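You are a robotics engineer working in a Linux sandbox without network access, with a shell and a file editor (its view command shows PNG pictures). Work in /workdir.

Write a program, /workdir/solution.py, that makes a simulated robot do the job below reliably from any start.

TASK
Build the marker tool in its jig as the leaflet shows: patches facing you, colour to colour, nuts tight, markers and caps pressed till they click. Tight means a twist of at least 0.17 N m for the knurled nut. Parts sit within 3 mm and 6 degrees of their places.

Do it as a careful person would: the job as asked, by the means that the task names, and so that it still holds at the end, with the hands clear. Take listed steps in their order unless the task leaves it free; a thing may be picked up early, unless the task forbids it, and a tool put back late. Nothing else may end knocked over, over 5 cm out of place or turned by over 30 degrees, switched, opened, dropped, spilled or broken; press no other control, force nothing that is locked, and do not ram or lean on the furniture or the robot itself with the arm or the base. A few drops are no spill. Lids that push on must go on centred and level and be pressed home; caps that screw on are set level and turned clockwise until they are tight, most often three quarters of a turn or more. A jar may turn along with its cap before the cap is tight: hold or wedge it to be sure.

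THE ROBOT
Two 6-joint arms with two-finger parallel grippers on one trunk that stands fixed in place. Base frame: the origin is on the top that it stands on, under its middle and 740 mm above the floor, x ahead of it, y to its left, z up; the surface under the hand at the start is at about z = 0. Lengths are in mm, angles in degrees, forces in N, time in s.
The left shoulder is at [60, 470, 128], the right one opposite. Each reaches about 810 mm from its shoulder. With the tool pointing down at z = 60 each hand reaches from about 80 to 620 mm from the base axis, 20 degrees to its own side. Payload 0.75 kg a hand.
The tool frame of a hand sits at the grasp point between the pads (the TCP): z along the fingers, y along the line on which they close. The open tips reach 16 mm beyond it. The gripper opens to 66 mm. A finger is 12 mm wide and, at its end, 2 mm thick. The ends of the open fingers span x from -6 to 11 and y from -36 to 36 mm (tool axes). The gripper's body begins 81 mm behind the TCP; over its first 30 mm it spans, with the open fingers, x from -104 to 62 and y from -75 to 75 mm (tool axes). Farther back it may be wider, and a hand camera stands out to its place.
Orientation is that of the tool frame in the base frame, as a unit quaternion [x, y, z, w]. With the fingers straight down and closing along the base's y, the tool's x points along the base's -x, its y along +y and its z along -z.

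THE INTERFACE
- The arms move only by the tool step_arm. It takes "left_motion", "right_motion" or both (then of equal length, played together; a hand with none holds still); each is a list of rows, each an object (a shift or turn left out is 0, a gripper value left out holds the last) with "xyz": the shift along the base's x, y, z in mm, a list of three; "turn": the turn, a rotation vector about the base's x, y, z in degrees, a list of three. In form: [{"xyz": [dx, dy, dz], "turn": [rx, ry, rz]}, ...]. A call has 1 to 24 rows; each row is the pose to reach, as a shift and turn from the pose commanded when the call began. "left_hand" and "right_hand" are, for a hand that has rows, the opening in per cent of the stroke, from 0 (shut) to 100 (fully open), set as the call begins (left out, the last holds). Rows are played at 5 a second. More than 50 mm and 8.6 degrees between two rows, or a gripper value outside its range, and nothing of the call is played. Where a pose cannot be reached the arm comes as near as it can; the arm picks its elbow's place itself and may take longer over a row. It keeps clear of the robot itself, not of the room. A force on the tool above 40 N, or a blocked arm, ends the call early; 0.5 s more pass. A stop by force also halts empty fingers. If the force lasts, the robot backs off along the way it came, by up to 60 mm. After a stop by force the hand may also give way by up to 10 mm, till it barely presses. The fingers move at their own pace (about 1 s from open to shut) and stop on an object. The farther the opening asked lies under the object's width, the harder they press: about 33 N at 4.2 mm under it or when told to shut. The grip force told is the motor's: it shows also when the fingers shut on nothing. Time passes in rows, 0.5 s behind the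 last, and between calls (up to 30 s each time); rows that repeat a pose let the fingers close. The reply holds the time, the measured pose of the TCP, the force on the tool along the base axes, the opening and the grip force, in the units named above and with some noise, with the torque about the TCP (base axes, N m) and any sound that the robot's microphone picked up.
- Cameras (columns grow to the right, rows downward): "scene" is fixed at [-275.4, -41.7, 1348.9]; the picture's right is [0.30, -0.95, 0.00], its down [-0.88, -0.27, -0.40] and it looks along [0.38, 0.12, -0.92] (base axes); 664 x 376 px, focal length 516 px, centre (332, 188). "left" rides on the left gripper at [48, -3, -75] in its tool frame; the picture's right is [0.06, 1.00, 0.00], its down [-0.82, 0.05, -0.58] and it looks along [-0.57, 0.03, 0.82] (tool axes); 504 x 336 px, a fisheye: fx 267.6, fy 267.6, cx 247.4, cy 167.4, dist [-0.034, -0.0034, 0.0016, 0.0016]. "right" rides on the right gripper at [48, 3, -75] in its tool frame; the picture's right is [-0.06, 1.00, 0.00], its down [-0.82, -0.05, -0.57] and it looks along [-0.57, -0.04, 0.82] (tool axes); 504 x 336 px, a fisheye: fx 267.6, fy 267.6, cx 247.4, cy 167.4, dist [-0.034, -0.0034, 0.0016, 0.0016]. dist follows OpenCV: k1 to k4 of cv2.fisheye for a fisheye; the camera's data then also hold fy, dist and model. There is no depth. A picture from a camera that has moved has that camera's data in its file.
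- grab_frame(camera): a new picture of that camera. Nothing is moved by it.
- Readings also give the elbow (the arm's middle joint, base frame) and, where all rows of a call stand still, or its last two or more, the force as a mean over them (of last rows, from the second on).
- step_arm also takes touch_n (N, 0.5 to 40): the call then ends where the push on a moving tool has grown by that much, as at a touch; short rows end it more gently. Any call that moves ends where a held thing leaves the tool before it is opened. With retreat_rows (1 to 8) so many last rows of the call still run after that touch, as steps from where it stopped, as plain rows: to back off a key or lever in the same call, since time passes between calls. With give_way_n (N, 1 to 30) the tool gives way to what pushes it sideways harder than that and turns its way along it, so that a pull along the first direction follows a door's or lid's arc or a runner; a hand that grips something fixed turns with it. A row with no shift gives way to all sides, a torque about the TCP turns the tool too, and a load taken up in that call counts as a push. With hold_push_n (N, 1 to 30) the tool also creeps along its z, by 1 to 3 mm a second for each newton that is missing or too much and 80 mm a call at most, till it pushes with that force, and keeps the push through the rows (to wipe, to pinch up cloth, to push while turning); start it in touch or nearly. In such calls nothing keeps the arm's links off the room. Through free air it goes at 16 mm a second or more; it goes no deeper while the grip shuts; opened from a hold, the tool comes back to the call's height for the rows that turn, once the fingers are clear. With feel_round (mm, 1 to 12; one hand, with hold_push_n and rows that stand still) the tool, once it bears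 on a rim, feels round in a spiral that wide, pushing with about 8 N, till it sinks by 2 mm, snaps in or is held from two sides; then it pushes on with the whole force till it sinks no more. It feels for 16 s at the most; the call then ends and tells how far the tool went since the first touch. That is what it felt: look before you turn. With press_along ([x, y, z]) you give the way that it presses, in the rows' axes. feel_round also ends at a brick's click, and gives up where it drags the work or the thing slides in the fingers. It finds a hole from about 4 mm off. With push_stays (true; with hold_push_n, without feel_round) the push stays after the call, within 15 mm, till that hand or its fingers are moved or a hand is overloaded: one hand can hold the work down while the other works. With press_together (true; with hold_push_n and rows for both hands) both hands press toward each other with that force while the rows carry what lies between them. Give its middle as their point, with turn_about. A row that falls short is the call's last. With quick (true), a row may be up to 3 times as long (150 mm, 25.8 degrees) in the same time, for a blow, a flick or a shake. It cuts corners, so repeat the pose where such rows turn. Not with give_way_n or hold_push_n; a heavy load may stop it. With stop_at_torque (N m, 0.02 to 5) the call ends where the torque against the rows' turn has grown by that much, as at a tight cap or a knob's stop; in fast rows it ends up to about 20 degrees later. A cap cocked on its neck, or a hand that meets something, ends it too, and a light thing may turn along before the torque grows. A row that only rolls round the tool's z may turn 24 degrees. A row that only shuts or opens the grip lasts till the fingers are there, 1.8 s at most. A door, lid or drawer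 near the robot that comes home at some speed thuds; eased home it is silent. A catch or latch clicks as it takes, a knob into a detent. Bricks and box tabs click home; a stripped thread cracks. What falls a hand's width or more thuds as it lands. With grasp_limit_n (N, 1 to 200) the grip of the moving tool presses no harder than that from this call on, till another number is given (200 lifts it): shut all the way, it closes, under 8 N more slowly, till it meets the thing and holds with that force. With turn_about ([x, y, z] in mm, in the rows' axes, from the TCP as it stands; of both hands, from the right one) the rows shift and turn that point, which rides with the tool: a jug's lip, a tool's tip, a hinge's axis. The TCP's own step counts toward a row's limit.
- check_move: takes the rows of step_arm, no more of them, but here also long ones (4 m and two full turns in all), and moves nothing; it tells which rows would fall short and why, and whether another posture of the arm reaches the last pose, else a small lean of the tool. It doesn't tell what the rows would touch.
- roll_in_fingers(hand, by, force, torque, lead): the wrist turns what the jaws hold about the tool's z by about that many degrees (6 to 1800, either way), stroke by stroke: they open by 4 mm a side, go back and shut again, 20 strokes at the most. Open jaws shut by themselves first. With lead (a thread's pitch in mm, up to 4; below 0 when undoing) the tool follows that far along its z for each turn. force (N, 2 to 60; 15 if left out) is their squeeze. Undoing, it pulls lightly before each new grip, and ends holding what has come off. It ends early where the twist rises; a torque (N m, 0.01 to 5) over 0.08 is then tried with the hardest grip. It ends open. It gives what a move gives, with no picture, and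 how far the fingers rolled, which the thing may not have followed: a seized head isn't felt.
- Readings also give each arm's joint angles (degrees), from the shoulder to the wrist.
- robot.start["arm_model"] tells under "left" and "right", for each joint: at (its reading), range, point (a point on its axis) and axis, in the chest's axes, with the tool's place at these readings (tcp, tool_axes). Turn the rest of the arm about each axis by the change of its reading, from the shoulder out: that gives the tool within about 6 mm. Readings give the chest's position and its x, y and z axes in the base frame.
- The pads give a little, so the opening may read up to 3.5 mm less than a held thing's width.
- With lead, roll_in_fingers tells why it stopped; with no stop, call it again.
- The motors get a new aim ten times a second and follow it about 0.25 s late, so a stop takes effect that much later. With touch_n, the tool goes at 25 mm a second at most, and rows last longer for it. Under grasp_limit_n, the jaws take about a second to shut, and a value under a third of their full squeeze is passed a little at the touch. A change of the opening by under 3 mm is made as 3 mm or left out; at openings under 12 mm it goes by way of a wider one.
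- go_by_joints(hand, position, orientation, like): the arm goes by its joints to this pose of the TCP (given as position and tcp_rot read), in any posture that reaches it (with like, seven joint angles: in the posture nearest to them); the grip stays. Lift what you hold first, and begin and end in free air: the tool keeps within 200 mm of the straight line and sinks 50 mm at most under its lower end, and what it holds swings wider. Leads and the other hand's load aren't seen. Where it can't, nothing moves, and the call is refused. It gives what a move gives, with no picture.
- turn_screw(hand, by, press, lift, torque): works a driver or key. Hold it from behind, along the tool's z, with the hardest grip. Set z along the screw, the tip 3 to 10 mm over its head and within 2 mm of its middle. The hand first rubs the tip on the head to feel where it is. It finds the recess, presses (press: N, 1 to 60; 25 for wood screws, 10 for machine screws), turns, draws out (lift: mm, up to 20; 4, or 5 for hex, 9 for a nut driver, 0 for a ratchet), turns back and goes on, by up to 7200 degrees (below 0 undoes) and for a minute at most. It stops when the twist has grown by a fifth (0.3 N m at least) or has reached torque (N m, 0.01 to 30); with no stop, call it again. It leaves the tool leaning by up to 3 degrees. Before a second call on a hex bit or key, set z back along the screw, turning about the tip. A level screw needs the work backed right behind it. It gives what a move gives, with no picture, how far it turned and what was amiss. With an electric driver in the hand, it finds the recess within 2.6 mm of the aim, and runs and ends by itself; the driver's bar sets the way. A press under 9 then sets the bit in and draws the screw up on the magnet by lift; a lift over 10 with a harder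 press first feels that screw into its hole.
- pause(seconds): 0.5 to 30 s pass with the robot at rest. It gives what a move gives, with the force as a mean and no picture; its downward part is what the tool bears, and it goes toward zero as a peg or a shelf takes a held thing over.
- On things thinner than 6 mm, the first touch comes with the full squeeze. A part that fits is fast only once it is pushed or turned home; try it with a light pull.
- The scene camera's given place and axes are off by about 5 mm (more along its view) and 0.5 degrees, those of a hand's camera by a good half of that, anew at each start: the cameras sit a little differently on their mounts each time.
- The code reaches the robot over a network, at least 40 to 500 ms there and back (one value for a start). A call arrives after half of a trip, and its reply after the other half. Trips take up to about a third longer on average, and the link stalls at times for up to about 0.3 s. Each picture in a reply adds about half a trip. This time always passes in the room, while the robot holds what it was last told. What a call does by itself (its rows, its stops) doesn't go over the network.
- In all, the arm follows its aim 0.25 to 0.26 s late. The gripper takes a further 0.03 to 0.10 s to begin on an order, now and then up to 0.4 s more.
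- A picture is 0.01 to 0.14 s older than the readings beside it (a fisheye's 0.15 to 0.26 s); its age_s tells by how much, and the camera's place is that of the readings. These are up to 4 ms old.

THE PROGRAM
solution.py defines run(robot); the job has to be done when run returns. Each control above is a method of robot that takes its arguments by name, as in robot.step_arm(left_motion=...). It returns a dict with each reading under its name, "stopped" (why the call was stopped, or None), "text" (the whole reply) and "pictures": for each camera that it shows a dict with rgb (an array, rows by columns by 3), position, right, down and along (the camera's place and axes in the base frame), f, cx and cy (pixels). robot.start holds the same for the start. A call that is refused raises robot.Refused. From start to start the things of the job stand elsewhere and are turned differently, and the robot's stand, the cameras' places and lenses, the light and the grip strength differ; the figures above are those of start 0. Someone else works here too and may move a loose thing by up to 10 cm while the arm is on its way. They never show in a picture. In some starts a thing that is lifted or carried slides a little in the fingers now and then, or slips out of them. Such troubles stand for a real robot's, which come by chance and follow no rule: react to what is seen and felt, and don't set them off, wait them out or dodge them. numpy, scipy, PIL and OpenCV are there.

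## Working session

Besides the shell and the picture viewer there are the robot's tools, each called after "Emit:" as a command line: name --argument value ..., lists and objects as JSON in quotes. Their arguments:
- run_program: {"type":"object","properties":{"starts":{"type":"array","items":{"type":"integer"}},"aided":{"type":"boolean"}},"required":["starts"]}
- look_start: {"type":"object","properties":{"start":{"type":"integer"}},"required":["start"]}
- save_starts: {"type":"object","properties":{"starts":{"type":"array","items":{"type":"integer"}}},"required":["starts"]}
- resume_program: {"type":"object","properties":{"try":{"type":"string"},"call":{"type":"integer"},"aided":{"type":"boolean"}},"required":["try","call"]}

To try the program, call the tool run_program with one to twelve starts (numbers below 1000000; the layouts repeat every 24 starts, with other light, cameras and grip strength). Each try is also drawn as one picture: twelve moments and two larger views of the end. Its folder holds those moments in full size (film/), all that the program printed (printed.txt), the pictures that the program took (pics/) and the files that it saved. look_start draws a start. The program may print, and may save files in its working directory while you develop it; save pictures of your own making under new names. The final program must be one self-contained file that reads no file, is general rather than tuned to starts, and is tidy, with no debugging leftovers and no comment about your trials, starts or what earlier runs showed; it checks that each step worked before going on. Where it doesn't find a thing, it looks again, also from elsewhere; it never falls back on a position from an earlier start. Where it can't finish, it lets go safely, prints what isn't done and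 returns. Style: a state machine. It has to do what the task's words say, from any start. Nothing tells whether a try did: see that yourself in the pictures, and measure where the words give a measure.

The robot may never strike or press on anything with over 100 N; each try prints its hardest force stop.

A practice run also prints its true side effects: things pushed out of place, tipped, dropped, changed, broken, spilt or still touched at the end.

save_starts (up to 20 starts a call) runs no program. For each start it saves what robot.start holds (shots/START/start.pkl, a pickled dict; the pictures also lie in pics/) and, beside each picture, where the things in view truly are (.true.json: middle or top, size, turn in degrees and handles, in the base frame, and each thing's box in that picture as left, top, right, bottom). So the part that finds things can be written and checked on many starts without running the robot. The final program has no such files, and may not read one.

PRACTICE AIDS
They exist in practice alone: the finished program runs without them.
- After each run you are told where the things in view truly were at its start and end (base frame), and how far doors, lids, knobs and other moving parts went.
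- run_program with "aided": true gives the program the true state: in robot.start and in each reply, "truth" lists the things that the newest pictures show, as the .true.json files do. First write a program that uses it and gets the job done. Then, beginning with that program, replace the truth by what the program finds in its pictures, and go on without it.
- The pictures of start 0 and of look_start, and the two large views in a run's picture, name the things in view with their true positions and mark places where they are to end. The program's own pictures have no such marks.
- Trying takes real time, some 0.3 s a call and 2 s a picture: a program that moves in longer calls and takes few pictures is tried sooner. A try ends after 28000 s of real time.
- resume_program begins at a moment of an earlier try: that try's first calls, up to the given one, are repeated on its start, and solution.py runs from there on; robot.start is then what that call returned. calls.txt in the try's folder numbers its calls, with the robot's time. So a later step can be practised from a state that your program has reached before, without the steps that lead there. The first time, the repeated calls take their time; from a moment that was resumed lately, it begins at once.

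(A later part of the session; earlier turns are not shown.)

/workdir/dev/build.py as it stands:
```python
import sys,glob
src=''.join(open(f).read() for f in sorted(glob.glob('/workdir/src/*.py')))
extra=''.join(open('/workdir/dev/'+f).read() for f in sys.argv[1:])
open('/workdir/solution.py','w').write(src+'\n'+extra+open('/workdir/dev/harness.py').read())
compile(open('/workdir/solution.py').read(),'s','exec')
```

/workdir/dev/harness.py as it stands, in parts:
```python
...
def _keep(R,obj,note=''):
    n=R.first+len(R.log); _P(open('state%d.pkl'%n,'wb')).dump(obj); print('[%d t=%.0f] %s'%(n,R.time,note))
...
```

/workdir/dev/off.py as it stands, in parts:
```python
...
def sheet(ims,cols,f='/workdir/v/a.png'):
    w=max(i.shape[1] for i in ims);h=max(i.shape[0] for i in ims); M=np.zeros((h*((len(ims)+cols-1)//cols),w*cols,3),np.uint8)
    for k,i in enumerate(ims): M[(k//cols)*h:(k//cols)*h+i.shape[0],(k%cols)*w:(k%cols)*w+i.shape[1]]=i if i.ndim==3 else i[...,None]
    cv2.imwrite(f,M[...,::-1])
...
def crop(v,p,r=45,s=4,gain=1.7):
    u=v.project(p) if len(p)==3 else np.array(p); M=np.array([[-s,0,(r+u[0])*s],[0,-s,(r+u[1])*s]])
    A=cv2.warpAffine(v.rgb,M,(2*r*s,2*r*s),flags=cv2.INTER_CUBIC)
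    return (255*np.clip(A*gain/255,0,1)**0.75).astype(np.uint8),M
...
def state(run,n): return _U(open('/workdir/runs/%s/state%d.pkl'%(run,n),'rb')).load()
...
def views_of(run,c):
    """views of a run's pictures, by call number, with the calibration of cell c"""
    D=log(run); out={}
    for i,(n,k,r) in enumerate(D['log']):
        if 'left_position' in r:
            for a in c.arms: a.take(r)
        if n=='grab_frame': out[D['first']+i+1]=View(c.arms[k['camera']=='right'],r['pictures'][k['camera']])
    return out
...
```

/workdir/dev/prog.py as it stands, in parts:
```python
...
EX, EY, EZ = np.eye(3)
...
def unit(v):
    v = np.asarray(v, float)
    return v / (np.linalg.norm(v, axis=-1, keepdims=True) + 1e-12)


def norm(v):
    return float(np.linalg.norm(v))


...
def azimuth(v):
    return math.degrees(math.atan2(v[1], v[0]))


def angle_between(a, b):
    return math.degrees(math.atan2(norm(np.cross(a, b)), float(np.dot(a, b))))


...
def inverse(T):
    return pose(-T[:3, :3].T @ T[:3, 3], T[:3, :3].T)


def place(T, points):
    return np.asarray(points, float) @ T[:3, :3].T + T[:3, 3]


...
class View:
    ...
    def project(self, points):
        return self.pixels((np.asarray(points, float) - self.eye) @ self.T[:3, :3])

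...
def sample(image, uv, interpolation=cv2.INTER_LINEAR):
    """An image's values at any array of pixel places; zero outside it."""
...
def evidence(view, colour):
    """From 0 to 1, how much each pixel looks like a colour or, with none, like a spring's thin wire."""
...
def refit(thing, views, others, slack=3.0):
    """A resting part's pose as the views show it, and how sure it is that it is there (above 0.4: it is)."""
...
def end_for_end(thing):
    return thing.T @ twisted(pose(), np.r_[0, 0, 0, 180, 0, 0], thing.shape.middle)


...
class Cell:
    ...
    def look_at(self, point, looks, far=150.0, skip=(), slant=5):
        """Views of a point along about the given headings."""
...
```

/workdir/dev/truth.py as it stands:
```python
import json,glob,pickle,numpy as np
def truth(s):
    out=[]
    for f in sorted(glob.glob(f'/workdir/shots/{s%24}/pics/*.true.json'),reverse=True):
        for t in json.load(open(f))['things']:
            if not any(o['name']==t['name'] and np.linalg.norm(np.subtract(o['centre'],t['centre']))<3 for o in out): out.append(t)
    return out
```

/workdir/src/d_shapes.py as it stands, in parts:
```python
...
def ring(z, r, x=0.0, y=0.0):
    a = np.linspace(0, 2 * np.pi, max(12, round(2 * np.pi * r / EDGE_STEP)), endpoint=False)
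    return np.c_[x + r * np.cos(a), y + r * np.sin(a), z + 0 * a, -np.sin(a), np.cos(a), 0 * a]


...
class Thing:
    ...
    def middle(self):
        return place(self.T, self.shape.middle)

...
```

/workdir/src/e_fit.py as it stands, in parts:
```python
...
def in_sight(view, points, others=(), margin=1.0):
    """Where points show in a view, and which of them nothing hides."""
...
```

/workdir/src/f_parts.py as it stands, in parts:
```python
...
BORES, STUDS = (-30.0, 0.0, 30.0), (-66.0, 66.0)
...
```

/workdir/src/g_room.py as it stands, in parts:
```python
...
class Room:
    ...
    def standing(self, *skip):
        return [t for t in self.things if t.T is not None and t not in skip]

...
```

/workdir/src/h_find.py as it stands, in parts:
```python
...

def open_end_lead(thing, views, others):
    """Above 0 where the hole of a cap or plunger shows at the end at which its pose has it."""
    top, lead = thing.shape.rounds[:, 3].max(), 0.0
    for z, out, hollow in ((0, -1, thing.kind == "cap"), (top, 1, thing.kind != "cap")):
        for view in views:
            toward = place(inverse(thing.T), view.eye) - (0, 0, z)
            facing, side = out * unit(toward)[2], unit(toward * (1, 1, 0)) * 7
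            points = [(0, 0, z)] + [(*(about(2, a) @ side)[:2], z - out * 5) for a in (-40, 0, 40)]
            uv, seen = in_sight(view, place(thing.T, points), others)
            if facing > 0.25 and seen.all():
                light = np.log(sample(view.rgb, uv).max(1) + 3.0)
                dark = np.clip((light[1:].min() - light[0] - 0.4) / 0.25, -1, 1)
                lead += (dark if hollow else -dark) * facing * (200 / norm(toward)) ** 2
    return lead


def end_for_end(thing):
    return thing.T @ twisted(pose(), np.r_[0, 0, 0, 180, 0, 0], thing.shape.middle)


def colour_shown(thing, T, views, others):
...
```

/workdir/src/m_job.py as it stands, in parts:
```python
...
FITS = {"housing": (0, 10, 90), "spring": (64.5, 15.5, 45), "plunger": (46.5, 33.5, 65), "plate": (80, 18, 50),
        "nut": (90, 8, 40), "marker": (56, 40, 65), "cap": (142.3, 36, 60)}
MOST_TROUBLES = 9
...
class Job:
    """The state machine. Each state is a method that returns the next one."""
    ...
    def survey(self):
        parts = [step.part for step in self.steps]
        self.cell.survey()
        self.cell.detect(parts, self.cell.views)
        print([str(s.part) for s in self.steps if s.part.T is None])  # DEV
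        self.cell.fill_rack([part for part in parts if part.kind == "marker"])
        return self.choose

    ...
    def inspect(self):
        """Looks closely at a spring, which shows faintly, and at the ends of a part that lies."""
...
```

Emit:
resume_program --try "038_start26" --call 572 --aided true

```text
start 26: the program ran to its end; ended at 1068 s after 24 calls; force stops 0; side effects: none; picture: runs/039_start26/film.png
truly, at the start (base frame, mm): tool housing middle [402.0, 161.0, 49.0], turned 169.0 degrees; retaining plate middle [393.0, 430.0, 21.0], turned -67.0 degrees; coil spring middle [171.0, 155.0, 15.0], turned 155.0 degrees; orange plunger middle [528.0, 539.0, 25.0], turned 155.0 degrees; coil spring middle [173.0, 358.0, 15.0], turned 122.0 degrees; purple plunger middle [120.0, 267.0, 25.0], turned 130.0 degrees; coil spring middle [516.0, 466.0, 15.0], turned 14.0 degrees; teal plunger middle [439.0, 243.0, 25.0], turned -77.0 degrees; orange marker middle [405.0, -19.0, 69.0], turned 96.0 degrees; orange marker cap middle [258.0, -62.0, 8.0], turned 118.0 degrees; purple marker middle [411.0, -70.0, 69.0], turned 96.0 degrees; purple marker cap middle [308.0, 66.0, 8.0], turned -36.0 degrees; teal marker middle [399.0, 33.0, 69.0], turned 96.0 degrees; teal marker cap middle [105.0, 3.0, 8.0], turned 72.0 degrees; knurled nut middle [204.0, 58.0, 8.0], turned -116.0 degrees; knurled nut middle [430.0, -145.0, 8.0], turned 127.0 degrees
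truly, at the end (base frame, mm): tool housing middle [270.0, 215.0, 59.0], turned -90.0 degrees; retaining plate middle [270.0, 216.0, 95.0], turned -89.0 degrees; purple plunger middle [270.0, 216.0, 81.0], turned 123.0 degrees; teal plunger middle [270.0, 186.0, 81.0], turned -89.0 degrees; orange marker middle [270.0, 246.0, 127.0], turned 75.0 degrees; orange marker cap middle [258.0, -62.0, 8.0], turned 118.0 degrees; purple marker middle [270.0, 216.0, 127.0], turned 60.0 degrees; purple marker cap middle [308.0, 66.0, 8.0], turned -38.0 degrees; teal marker middle [270.0, 186.0, 127.0], turned 92.0 degrees; teal marker cap middle [270.0, 186.0, 175.0], turned -119.0 degrees; knurled nut middle [270.0, 281.0, 108.0], turned -136.0 degrees; knurled nut middle [430.0, -145.0, 8.0], turned 127.0 degrees; clamp bar middle [368.0, -541.0, 8.0], turned -91.0 degrees; contour slice middle [325.0, -310.0, 31.0], turned -91.0 degrees; clamp bar middle [416.0, -549.0, 8.0], turned -89.0 degrees; marker stand middle [375.0, -21.0, 20.0], turned -83.0 degrees
teal cap left  cost 20.4 lean 65 35.2 35.2
  pick teal cap [-0.66 -2.72  0.86 -0.   -0.12 -0.22] 1.13
  pick teal cap [ 0.57 -0.09  0.35 -0.   -0.25  0.02] 1.13
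  grip 14.3 [-0.4   1.06 -1.19 -0.1  -0.03 -0.21]
  hold [ 0.87  0.35 -0.01  0.18  0.03  0.39] [0.73 0.75 0.75 0.46] 14.3
  hold [ 1.01  0.48 -0.04  0.14  0.37  0.3 ] [0.75 0.78 0.77 0.48] 14.3
  anchor [ 1.18 -0.81  0.41  0.    0.    0.  ] 0.46
  hold [ 0.96  0.47 -0.17  0.14  0.23  0.3 ] [0.76 0.79 0.78 0.54] 14.3
  anchor [ 1.16 -0.98  0.4   0.    0.    0.  ] 0.47
  aligned True [-0.18 -0.02 37.75] [-0.24  0.19  0.22]
[586 t=1051] aligned
  sink 29 [-0.71 -0.39 28.45 -0.03  0.25  0.08] [ 0.9 -1.5  3.6] None
  sink 4 [-1.45  0.56  2.54 -0.04  0.26  0.21] [ 0.7 -1.3  4.2] None
  sink -1 [-0.81  0.62 -1.2   0.13 -0.01  0.16] [-1.  -0.5  4.5] None
  press 10 [ 1.09  0.66 -1.95  0.37 -0.29 -0.05] [-1.15  0.87 11.05] None
  HEARD snap
  press 16 [ 1.74  0.61 -2.95  0.77 -0.68 -0.2 ] [-1.35 -2.82 16.49] None
  check [ 0.95 -1.01 -0.3   0.29  0.21  0.  ] 0.84
[596 t=1067] teal cap
not done: purple cap, orange cap
real 36 s cpu 3 s
```

```bash
cd /workdir; sed -i 's/"cap": (142.3, 36, 60)/"cap": (142, 36, 60)/' src/m_job.py; cat > dev/x8.py <<'E'
_LIMIT=600
def _STOP(job,where=None): return True
def run(robot):
    t0=_tm.time(); print(_tm.strftime('%X'))
    job=Job(robot); c=robot.cell=job.cell; job.survey(); _keep(robot,job,'surveyed')
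    for s in job.steps:
        P=s.part
        if P.kind=='cap' and P.T is not None:
            for z,look in ((0,0),(49,180)):
                n=len(c.look_at(place(P.T,(0,0,z)),[azimuth(P.axis)+look],skip=[P],slant=22)); print(P,z,n,len(robot.log),end='; ')
        if P.kind=='spring' and P.T is not None:
            job.step=s
            try: job.inspect()
            except Trouble as e: print(e)
    _keep(robot,job,'inspected'); print(_tm.strftime('%X'))
E
python3 dev/build.py x8.py
```

```text
(no output)
```

Emit:
run_program --starts '[60]' --aided true

```text
start 60: the program ran to its end; ended at 182 s after 78 calls; force stops 0; side effects: none; picture: runs/040_start60/film.png
truly, at the start (base frame, mm): tool housing middle [334.0, 108.0, 49.0], turned -87.0 degrees; retaining plate middle [251.0, 372.0, 21.0], turned -95.0 degrees; coil spring middle [181.0, 501.0, 15.0], turned -14.0 degrees; orange plunger middle [416.0, 8.0, 25.0], turned -58.0 degrees; coil spring middle [228.0, 206.0, 25.0], turned -110.0 degrees; purple plunger middle [374.0, 276.0, 25.0], turned 12.0 degrees; coil spring middle [314.0, 228.0, 15.0], turned -117.0 degrees; teal plunger middle [388.0, 552.0, 25.0], turned -152.0 degrees; orange marker middle [324.0, -116.0, 69.0], turned 93.0 degrees; orange marker cap middle [298.0, -175.0, 16.0], turned -88.0 degrees; purple marker middle [326.0, -168.0, 69.0], turned 93.0 degrees; purple marker cap middle [417.0, 80.0, 8.0], turned 29.0 degrees; teal marker middle [321.0, -64.0, 69.0], turned 93.0 degrees; teal marker cap middle [117.0, -127.0, 8.0], turned 169.0 degrees; knurled nut middle [430.0, -106.0, 8.0], turned 143.0 degrees; knurled nut middle [489.0, -152.0, 8.0], turned -85.0 degrees
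truly, at the end (base frame, mm): tool housing middle [334.0, 108.0, 49.0], turned -87.0 degrees; retaining plate middle [251.0, 372.0, 21.0], turned -95.0 degrees; coil spring middle [181.0, 501.0, 15.0], turned -14.0 degrees; orange plunger middle [416.0, 8.0, 25.0], turned -58.0 degrees; coil spring middle [228.0, 206.0, 25.0], turned -110.0 degrees; purple plunger middle [374.0, 276.0, 25.0], turned 12.0 degrees; coil spring middle [364.0, 196.0, 15.0], turned -117.0 degrees; teal plunger middle [388.0, 552.0, 25.0], turned -152.0 degrees; orange marker middle [324.0, -116.0, 69.0], turned 93.0 degrees; orange marker cap middle [298.0, -175.0, 16.0], turned -88.0 degrees; purple marker middle [326.0, -168.0, 69.0], turned 93.0 degrees; purple marker cap middle [417.0, 80.0, 8.0], turned 29.0 degrees; teal marker middle [321.0, -64.0, 69.0], turned 93.0 degrees; teal marker cap middle [117.0, -127.0, 8.0], turned 169.0 degrees; knurled nut middle [430.0, -106.0, 8.0], turned 143.0 degrees; knurled nut middle [489.0, -152.0, 8.0], turned -85.0 degrees
22:46:16
977 702 [46 19 42 39 47 34 21 51 52 61 38 52 35 35 41  9 22  6 24 28] [0.06 0.08 0.07 0.03 0.02 0.02]
1217 954 [64 28 30 42 54 60 31 55 82 73 53 72 45 66 51 20 30 22 32 44] [0.1  0.1  0.11 0.03 0.03 0.03]
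[]
[45 t=68] surveyed
  inspect spring [230. 206.  25.] False 2 0.64
  inspect spring [315. 225.  15.] False 2 0.31
there is no spring where one was thought to be
  inspect spring [182. 502.  15.] False 2 0.65
teal cap 0 1 63; teal cap 49 1 66; purple cap 0 1 69; purple cap 49 1 72; orange cap 0 1 76; orange cap 49 1 78; [78 t=182] inspected
22:48:25
real 129 s cpu 49 s
```

Emit:
run_program --starts '[64]' --aided true

```text
start 64: the program ran to its end; ended at 191 s after 76 calls; force stops 0; side effects: none; picture: runs/041_start64/film.png
truly, at the start (base frame, mm): tool housing middle [368.0, 217.0, 49.0], turned 179.0 degrees; retaining plate middle [292.0, 443.0, 21.0], turned -98.0 degrees; coil spring middle [188.0, 485.0, 10.0], turned 78.0 degrees; orange plunger middle [503.0, 562.0, 25.0], turned 63.0 degrees; coil spring middle [398.0, 512.0, 15.0], turned -155.0 degrees; purple plunger middle [423.0, 389.0, 25.0], turned -136.0 degrees; coil spring middle [389.0, 302.0, 15.0], turned -158.0 degrees; teal plunger middle [480.0, 374.0, 25.0], turned -171.0 degrees; orange marker middle [303.0, -70.0, 69.0], turned 77.0 degrees; orange marker cap middle [230.0, -169.0, 8.0], turned 106.0 degrees; purple marker middle [291.0, -120.0, 69.0], turned 77.0 degrees; purple marker cap middle [416.0, 94.0, 8.0], turned 105.0 degrees; teal marker middle [315.0, -19.0, 69.0], turned 77.0 degrees; teal marker cap middle [473.0, 57.0, 8.0], turned -105.0 degrees; knurled nut middle [348.0, 77.0, 8.0], turned 102.0 degrees; knurled nut middle [248.0, 77.0, 8.0], turned -144.0 degrees
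truly, at the end (base frame, mm): tool housing middle [368.0, 217.0, 49.0], turned 179.0 degrees; retaining plate middle [292.0, 443.0, 21.0], turned -98.0 degrees; coil spring middle [188.0, 485.0, 10.0], turned 78.0 degrees; orange plunger middle [503.0, 562.0, 25.0], turned 63.0 degrees; coil spring middle [393.0, 421.0, 15.0], turned -155.0 degrees; purple plunger middle [423.0, 389.0, 25.0], turned -136.0 degrees; teal plunger middle [480.0, 374.0, 25.0], turned -171.0 degrees; orange marker middle [303.0, -70.0, 69.0], turned 77.0 degrees; orange marker cap middle [230.0, -169.0, 8.0], turned 106.0 degrees; purple marker middle [291.0, -120.0, 69.0], turned 77.0 degrees; purple marker cap middle [416.0, 94.0, 8.0], turned 105.0 degrees; teal marker middle [315.0, -19.0, 69.0], turned 77.0 degrees; teal marker cap middle [473.0, 57.0, 8.0], turned -105.0 degrees; knurled nut middle [348.0, 77.0, 8.0], turned 102.0 degrees; knurled nut middle [248.0, 77.0, 8.0], turned -144.0 degrees; contour slice middle [325.0, -206.0, 39.0], turned -88.0 degrees
22:48:48
859 626 [27 23 23 22 25 34 32 26 48 35 19 52 37 33 14 16 38 42 40 40] [0.08 0.06 0.07 0.01 0.02 0.02]
1088 860 [45 28 33 25 33 51 42 36 64 50 35 85 47 49 15 28 49 50 51 44] [0.09 0.06 0.1  0.02 0.02 0.03]
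[]
[45 t=78] surveyed
  inspect spring [185.  487.   10.2] True 2 0.73
  inspect spring [386. 305.  15.] False 2 0.69
  inspect spring [401.  510.   10.2] True 2 0.33
there is no spring where one was thought to be
teal cap 0 1 61; teal cap 49 1 64; purple cap 0 1 67; purple cap 49 1 70; orange cap 0 1 73; orange cap 49 1 76; [76 t=191] inspected
22:51:08
real 140 s cpu 65 s
```

```bash
cd /workdir/dev; cat > t45.py <<'E'
from dims import *
def ends():
    for run in ('040_start60','041_start64'):
        job=state(run,45); c=job.cell; V=views_of(run,c); ks=list(V)[-6:]
        for j,s in enumerate(job.steps[13:]):
            for k in ks[2*j:2*j+2]: yield job,s.part,V[k]
if __name__=='__main__':
    ims=[]
    for job,P,v in ends():
        others=job.room.standing(P); out=[]
        for T in (P.T,end_for_end(P)):
            th=Thing('cap',P.shape,T,P.colour); T1,sure=refit(th,[v],others); out.append((round(sure,2),T1))
        z=0 if norm(place(P.T,(0,0,0))-v.eye)<norm(place(P.T,(0,0,49))-v.eye) else 49
        e=place(P.T,(0,0,z)); print(P,z,'facing %.2f far %.0f'%(abs(unit(v.eye-e)@P.axis),norm(v.eye-e)),out[0][0],out[1][0],place(out[0][1],P.shape.middle))
        ims.append(crop(v,e,24,6,1.7)[0])
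    sheet(ims,6)
E
python3 t45.py
```

```text
teal cap 0 facing 0.44 far 149 0.92 1.07 [ 119.96 -127.05    6.31]
teal cap 49 facing 0.43 far 152 1.05 1.03 [ 120.75 -128.49    6.49]
purple cap 0 facing 0.15 far 147 0.9 0.85 [418.61  80.58   8.49]
purple cap 49 facing 0.45 far 152 1.06 0.9 [419.55  81.11   8.79]
orange cap 0 facing 0.08 far 151 1.05 1.0 [ 300.76 -174.02   13.87]
orange cap 49 facing 0.43 far 147 1.01 0.99 [ 300.82 -173.17   14.28]
teal cap 0 facing 0.40 far 151 0.8 0.87 [469.45  59.34   8.95]
teal cap 49 facing 0.17 far 149 0.77 0.73 [469.29  60.01   9.56]
purple cap 0 facing 0.39 far 151 0.74 0.84 [412.94  96.18   9.65]
purple cap 49 facing 0.46 far 149 0.84 0.8 [411.43  96.19   8.52]
orange cap 0 facing 0.66 far 196 0.96 1.1 [ 226.19 -165.08    6.79]
orange cap 49 facing 0.41 far 195 0.97 1.03 [ 226.79 -165.87    6.7 ]
```

View /workdir/v/a.png

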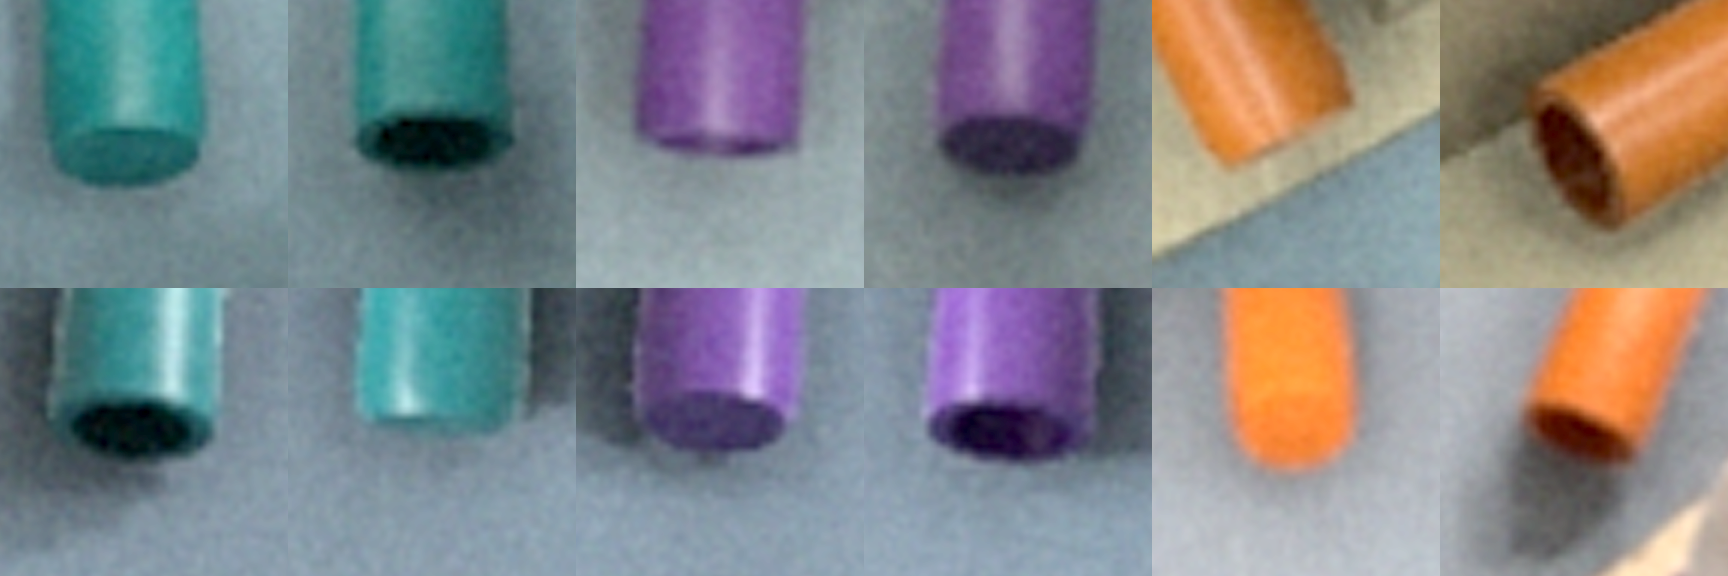

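```bash
cd /workdir/dev; cat > t.py <<'E'
from t45 import *
L=[(P,v,job.room.standing(P),o) for (job,P,v),o in zip(ends(),'COOCCOOCCOCO')]
job=state('038_start26',600); V=views_of('038_start26',job.cell)
P0=[s.part for s in state('038_start26',550).steps if str(s.part)=='teal cap'][0]; P1=state('038_start26',572).part
L+=[(P0,V[556],[],'C'),(P1,V[574],[],'C'),(P1,V[577],[],'O'),(P1,V[580],[],'C'),(P1,V[582],[],'C')]
for P,v,others,o in L:
  out=[]
  for T in (P.T,end_for_end(P)):
    T,sure=refit(Thing('cap',P.shape,T,P.colour),[v],others)
    eye=place(inverse(T),v.eye); z=0 if eye[2]<25 else 49.1; out_=1 if z else -1
    toward=eye-(0,0,z); facing=abs(unit(toward)[2]); up=unit(toward*(1,1,0)); side=np.cross(EZ,up); e=np.array([0,0,z])
    img=np.log(cv2.GaussianBlur(v.rgb.astype(np.float32),(0,0),0.6).max(2)+3)
    f=lambda p: sample(img,v.project(place(T,p)))
    face=f(np.array([e+a*side+b*up for a in range(-4,5) for b in range(-4,5) if a*a+b*b<18]))
    body=f(np.array([e-out_*d*EZ+7.4*(np.cos(t)*up+np.sin(t)*side) for d in (4,7,10) for t in np.radians([-45,-25,0,25,45])]))
    dark=np.percentile(face,15)
    ring_=min(max(f(np.array([e+(s-5.8)*side+b*up,e+(s+5.8)*side+b*up]))) for s in np.arange(-1.2,1.3,.3) for b in (-1,0,1))
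    out.append('a %.2f b %.2f sure %.2f'%(np.median(body)-dark,ring_-dark,sure)+(' O' if z==0 else ' C'))
  print(o,P.colour,'facing %.2f far %.0f'%(facing,norm(toward)),out)
E
python3 t.py
```

```text
C teal facing 0.44 far 148 ['a 0.64 b 0.10 sure 0.92 O', 'a 0.65 b 0.10 sure 1.07 C']
O teal facing 0.42 far 153 ['a 2.18 b 1.18 sure 1.05 C', 'a 2.19 b 1.15 sure 1.03 O']
O purple facing 0.17 far 147 ['a 0.27 b 0.19 sure 0.90 O', 'a 0.42 b 0.21 sure 0.85 C']
C purple facing 0.42 far 152 ['a 1.01 b 0.19 sure 1.06 C', 'a 1.00 b 0.21 sure 0.90 O']
C orange facing 0.08 far 151 ['a 0.26 b 0.04 sure 1.05 O', 'a 0.28 b 0.06 sure 1.00 C']
O orange facing 0.41 far 147 ['a 1.54 b 0.58 sure 1.01 C', 'a 1.54 b 0.57 sure 0.99 O']
O teal facing 0.44 far 150 ['a 2.35 b 1.33 sure 0.80 O', 'a 2.33 b 1.29 sure 0.87 C']
C teal facing 0.12 far 150 ['a 0.23 b 0.12 sure 0.77 C', 'a 0.25 b 0.11 sure 0.73 O']
C purple facing 0.44 far 149 ['a 0.74 b -0.05 sure 0.74 O', 'a 0.75 b -0.05 sure 0.84 C']
O purple facing 0.42 far 149 ['a 1.71 b 0.87 sure 0.84 C', 'a 1.69 b 0.82 sure 0.80 O']
C orange facing 0.68 far 195 ['a 0.18 b -0.05 sure 0.96 O', 'a 0.18 b -0.06 sure 1.10 C']
O orange facing 0.39 far 195 ['a 1.55 b 0.49 sure 0.97 C', 'a 1.55 b 0.49 sure 1.03 O']
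C teal facing 0.57 far 181 ['a 0.95 b 0.27 sure 1.16 C', 'a 0.95 b 0.28 sure 1.01 O']
C teal facing 0.27 far 142 ['a 0.53 b 0.11 sure 0.89 O', 'a 0.54 b 0.12 sure 1.03 C']
O teal facing 0.25 far 142 ['a 0.78 b 0.49 sure 1.02 C', 'a 0.78 b 0.49 sure 1.04 O']
C teal facing 0.61 far 127 ['a 0.99 b 0.13 sure 0.89 O', 'a 1.00 b 0.15 sure 1.15 C']
C teal facing 0.68 far 101 ['a 0.88 b 0.04 sure 0.69 O', 'a 0.90 b 0.07 sure 1.06 C']
```

```bash
cd /workdir; python3 - <<'E'
p='src/h_find.py'; s=open(p).read()
a=s.index('def open_end_lead'); b=s.index('def end_for_end')
s=s[:a]+'''def open_end_lead(thing, views, others):
    """Above 0 where the hole of a cap or plunger shows, dark in a lighter rim, at the end at which its pose has it."""
    lead = 0.0
    for view in views:
        T, _ = refit(thing, [view], others)
        eye = place(inverse(T), view.eye)
        on_top = eye[2] > thing.shape.middle[2]
        end = on_top * thing.shape.rounds[:, 3].max() * EZ
        facing, up = unit(eye - end)[2] * (1 if on_top else -1), unit(eye * (1, 1, 0))
        face = place(T, end + np.arange(-1, 1.1)[:, None, None] * up + np.arange(-7, 7.1, 0.2)[:, None] * np.cross(EZ, up))
        uv, seen = in_sight(view, face.reshape(-1, 3), others)
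        if facing > 0.2 and seen.all():
            light = np.log(sample(cv2.GaussianBlur(view.rgb, (0, 0), 0.6), uv).max(1) + 3.0).reshape(face.shape[:2])
            rim = np.maximum(light[:, :13], light[:, -13:]).min()
            hollow = min(rim - np.percentile(light[:, 15:-15], 15) - 0.36, 0.5)
            lead += facing * (hollow if on_top != (thing.kind == "cap") else -hollow)
    return lead


'''+s[b:]
open(p,'w').write(s)
E
cd dev; cat > t.py <<'E'
from t45 import *
L=[(P,v,job.room.standing(P),o) for (job,P,v),o in zip(ends(),'COOCCOOCCOCO')]
job=state('038_start26',600); V=views_of('038_start26',job.cell)
P0=[s.part for s in state('038_start26',550).steps if str(s.part)=='teal cap'][0]; P1=state('038_start26',572).part
L+=[(P0,V[556],[],'C'),(P1,V[574],[],'C'),(P1,V[577],[],'O'),(P1,V[580],[],'C'),(P1,V[582],[],'C')]
for P,v,others,o in L:
  out=[]
  for T in (P.T,end_for_end(P)):
    near_open=place(inverse(T),v.eye)[2]<25
    out.append(round(float(open_end_lead(Thing('cap',P.shape,T,P.colour),[v],others))*(1 if near_open==(o=='O') else -1),2))
  print(o,out,end='; ')
E
python3 t.py; echo; grep -l "spring left" ../runs/0[12]*/printed.txt | tail -3; grep -n "spring\|\[.*t=" ../runs/027_start26/printed.txt | head -40
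```

```text
C [0.12, 0.13]; O [0.22, 0.21]; O [0.0, -0.0]; C [0.06, 0.06]; C [-0.0, 0.0]; O [0.08, 0.09]; O [0.21, 0.22]; C [0.0, -0.0]; C [0.18, 0.18]; O [0.22, 0.21]; C [0.28, 0.3]; O [0.05, 0.04]; C [0.08, 0.07]; C [0.07, 0.07]; O [0.04, 0.04]; C [0.17, 0.16]; C [0.25, 0.22]; 
../runs/021_start26/printed.txt
1:[217 t=448] spring
14:[246 t=493] teal plunger
27:[278 t=539] purple plunger
40:[309 t=586] orange plunger
42:[313 t=594] plungers
```

```bash
cd /workdir/dev; cat > t.py <<'E'
from dims import *
job=state('027_start26',217); c=job.cell; H=job.housing
V=views_of('027_start26',c); ims=[]
for k,v in V.items():
    p=place(H.T,(0,0,80))
    if norm(v.eye-p)<200 and k<300: print(k,place(inverse(H.T),v.eye)); ims.append(crop(v,p,100,2,2.5)[0])
sheet(ims,4)
E
python3 t.py
```

```text
213 [-30.3  -31.15 223.69]
215 [  1.78 -22.93 231.6 ]
217 [ 33.3  -23.44 231.87]
219 [-48.43 130.8  162.23]
221 [-45.53 126.84 137.48]
228 [-45.7  126.82 157.13]
231 [  2.6  -37.45 222.16]
233 [  1.59 -38.53 215.37]
246 [  3.59 -38.27 223.77]
250 [ -93.37 -165.79  140.76]
261 [-41.9  -15.74 221.77]
266 [-42.16 -17.4  215.49]
278 [-42.51 -16.96 231.28]
294 [-75.81  -3.92 222.44]
297 [-74.16  -2.66 211.99]
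```

View /workdir/v/a.png

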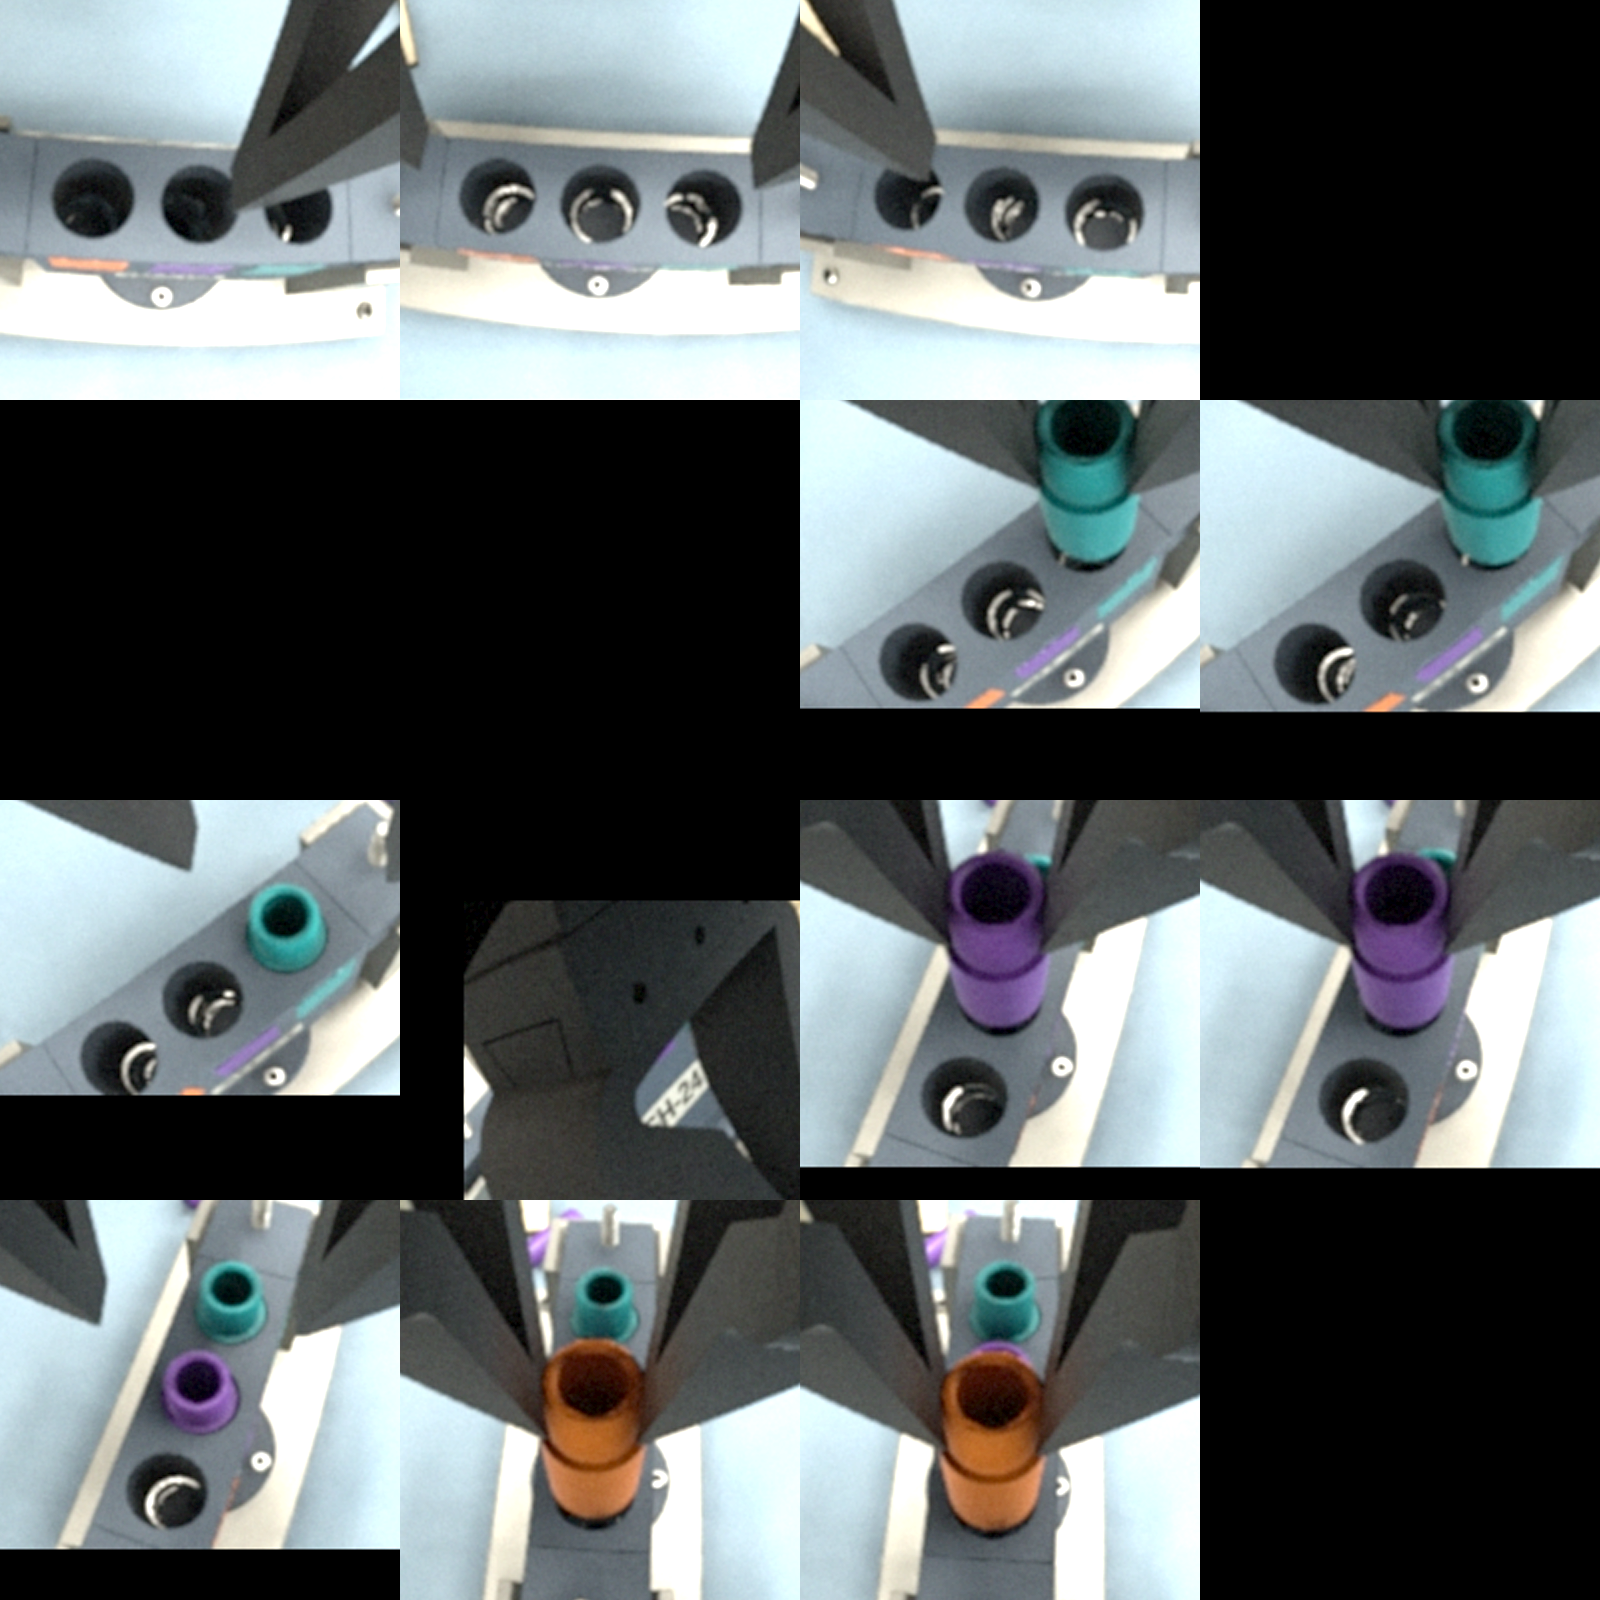

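```bash
cd /workdir/dev; (timeout 900 python3 dry.py 5 6 7 8 9 10 11 17 18 19 20 21 22 23 > /tmp/d1.txt 2>&1 &); ls ../runs | tail -32 | tr '\n' ' '; cat > t.py <<'E'
from dims import *
import os
job=state('027_start26',217); c=job.cell; H=job.housing
for run in sorted(os.listdir('/workdir/runs'))[16:27]:
    if 'start26' not in run: continue
    try: V=views_of(run,c)
    except Exception as e: continue
    for k,v in V.items():
        if v.arm.side!='left' or k>262: continue
        out=[]
        for x in BORES:
            P=place(H.T,np.vstack([ring(80,r,x)[:,:3] for r in (1,2.5,4,5.5,7,8)])); uv,seen=in_sight(v,P)
            e=place(inverse(H.T),v.eye)-(x,0,80)
            if seen.all() and angle_between(e,EZ)<28 and e[2]<200:
                l=sample(v.rgb,uv).mean(1); out.append('%d:%.1f(%d/%d)'%(x,np.percentile(sample(evidence(v,None),uv),95),l.max(),np.median(l)))
        if out: print(run[:3],k,*out)
E
python3 t.py | awk '!s[$2]++' | head -50
```

```text
010_start47 011_start43 012_start43 013_start43 014_start43 015_start43 016_start43 017_start43 018_start43 019_start43 020_start26 021_start26 022_start26 023_start26 024_start26 025_start26 026_start26 027_start26 028_start26 029_start26 030_start26 031_start26 032_start26 033_start26 034_start26 035_start26 036_start26 037_start26 038_start26 039_start26 040_start60 041_start64 
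```

```bash
cd /workdir/dev; sed -i 's/\[16:27\]/[:]/; s/except Exception as e: continue/except Exception as e: print(run,e); continue/; s/k>262/k>280/; s/if out: print(run\[:3\],k,\*out)/if out: print(run[:3],k,*out,flush=True)/' t.py; sed -i "s/if 'start26' not in run: continue/if run[:3] not in ('020','021','022','023','027'): continue/" t.py; python3 t.py 2>&1 | awk '!s[$2]++' | head -50
```

```text
020 61 0:0.2(36/3) 30:0.2(19/4)
020 66 0:0.2(34/3) 30:0.3(24/5)
021 124 -30:2.3(69/41)
021 129 -30:2.7(58/36)
021 142 -30:0.4(10/3) 0:0.1(5/1)
021 162 -30:8.9(102/3) 0:3.0(61/40)
021 164 -30:8.9(121/3) 0:4.0(72/40)
021 171 -30:0.5(14/3) 0:0.4(10/3) 30:0.1(7/1)
021 191 0:3.0(84/4) 30:4.1(60/40)
021 196 0:8.9(102/3) 30:3.9(55/32)
021 210 30:2.7(34/6)
021 226 -30:8.8(108/8) 0:8.1(78/7) 30:1.8(52/38)
021 231 -30:8.8(119/8) 0:6.2(58/6) 30:1.7(51/36)
027 213 -30:0.4(17/5)
027 215 -30:8.9(100/12) 0:8.6(95/16) 30:8.5(127/12)
027 217 0:6.7(76/12) 30:7.4(82/14)
027 233 -30:9.0(97/7) 0:5.9(62/6) 30:1.6(48/34)
027 246 -30:8.6(106/7) 0:8.6(80/10) 30:1.9(56/27)
027 261 -30:8.9(152/8) 0:1.4(47/32)
027 266 -30:9.0(158/8) 0:1.4(44/31)
027 278 -30:9.0(125/8) 0:2.9(57/23) 30:4.1(57/22)
```

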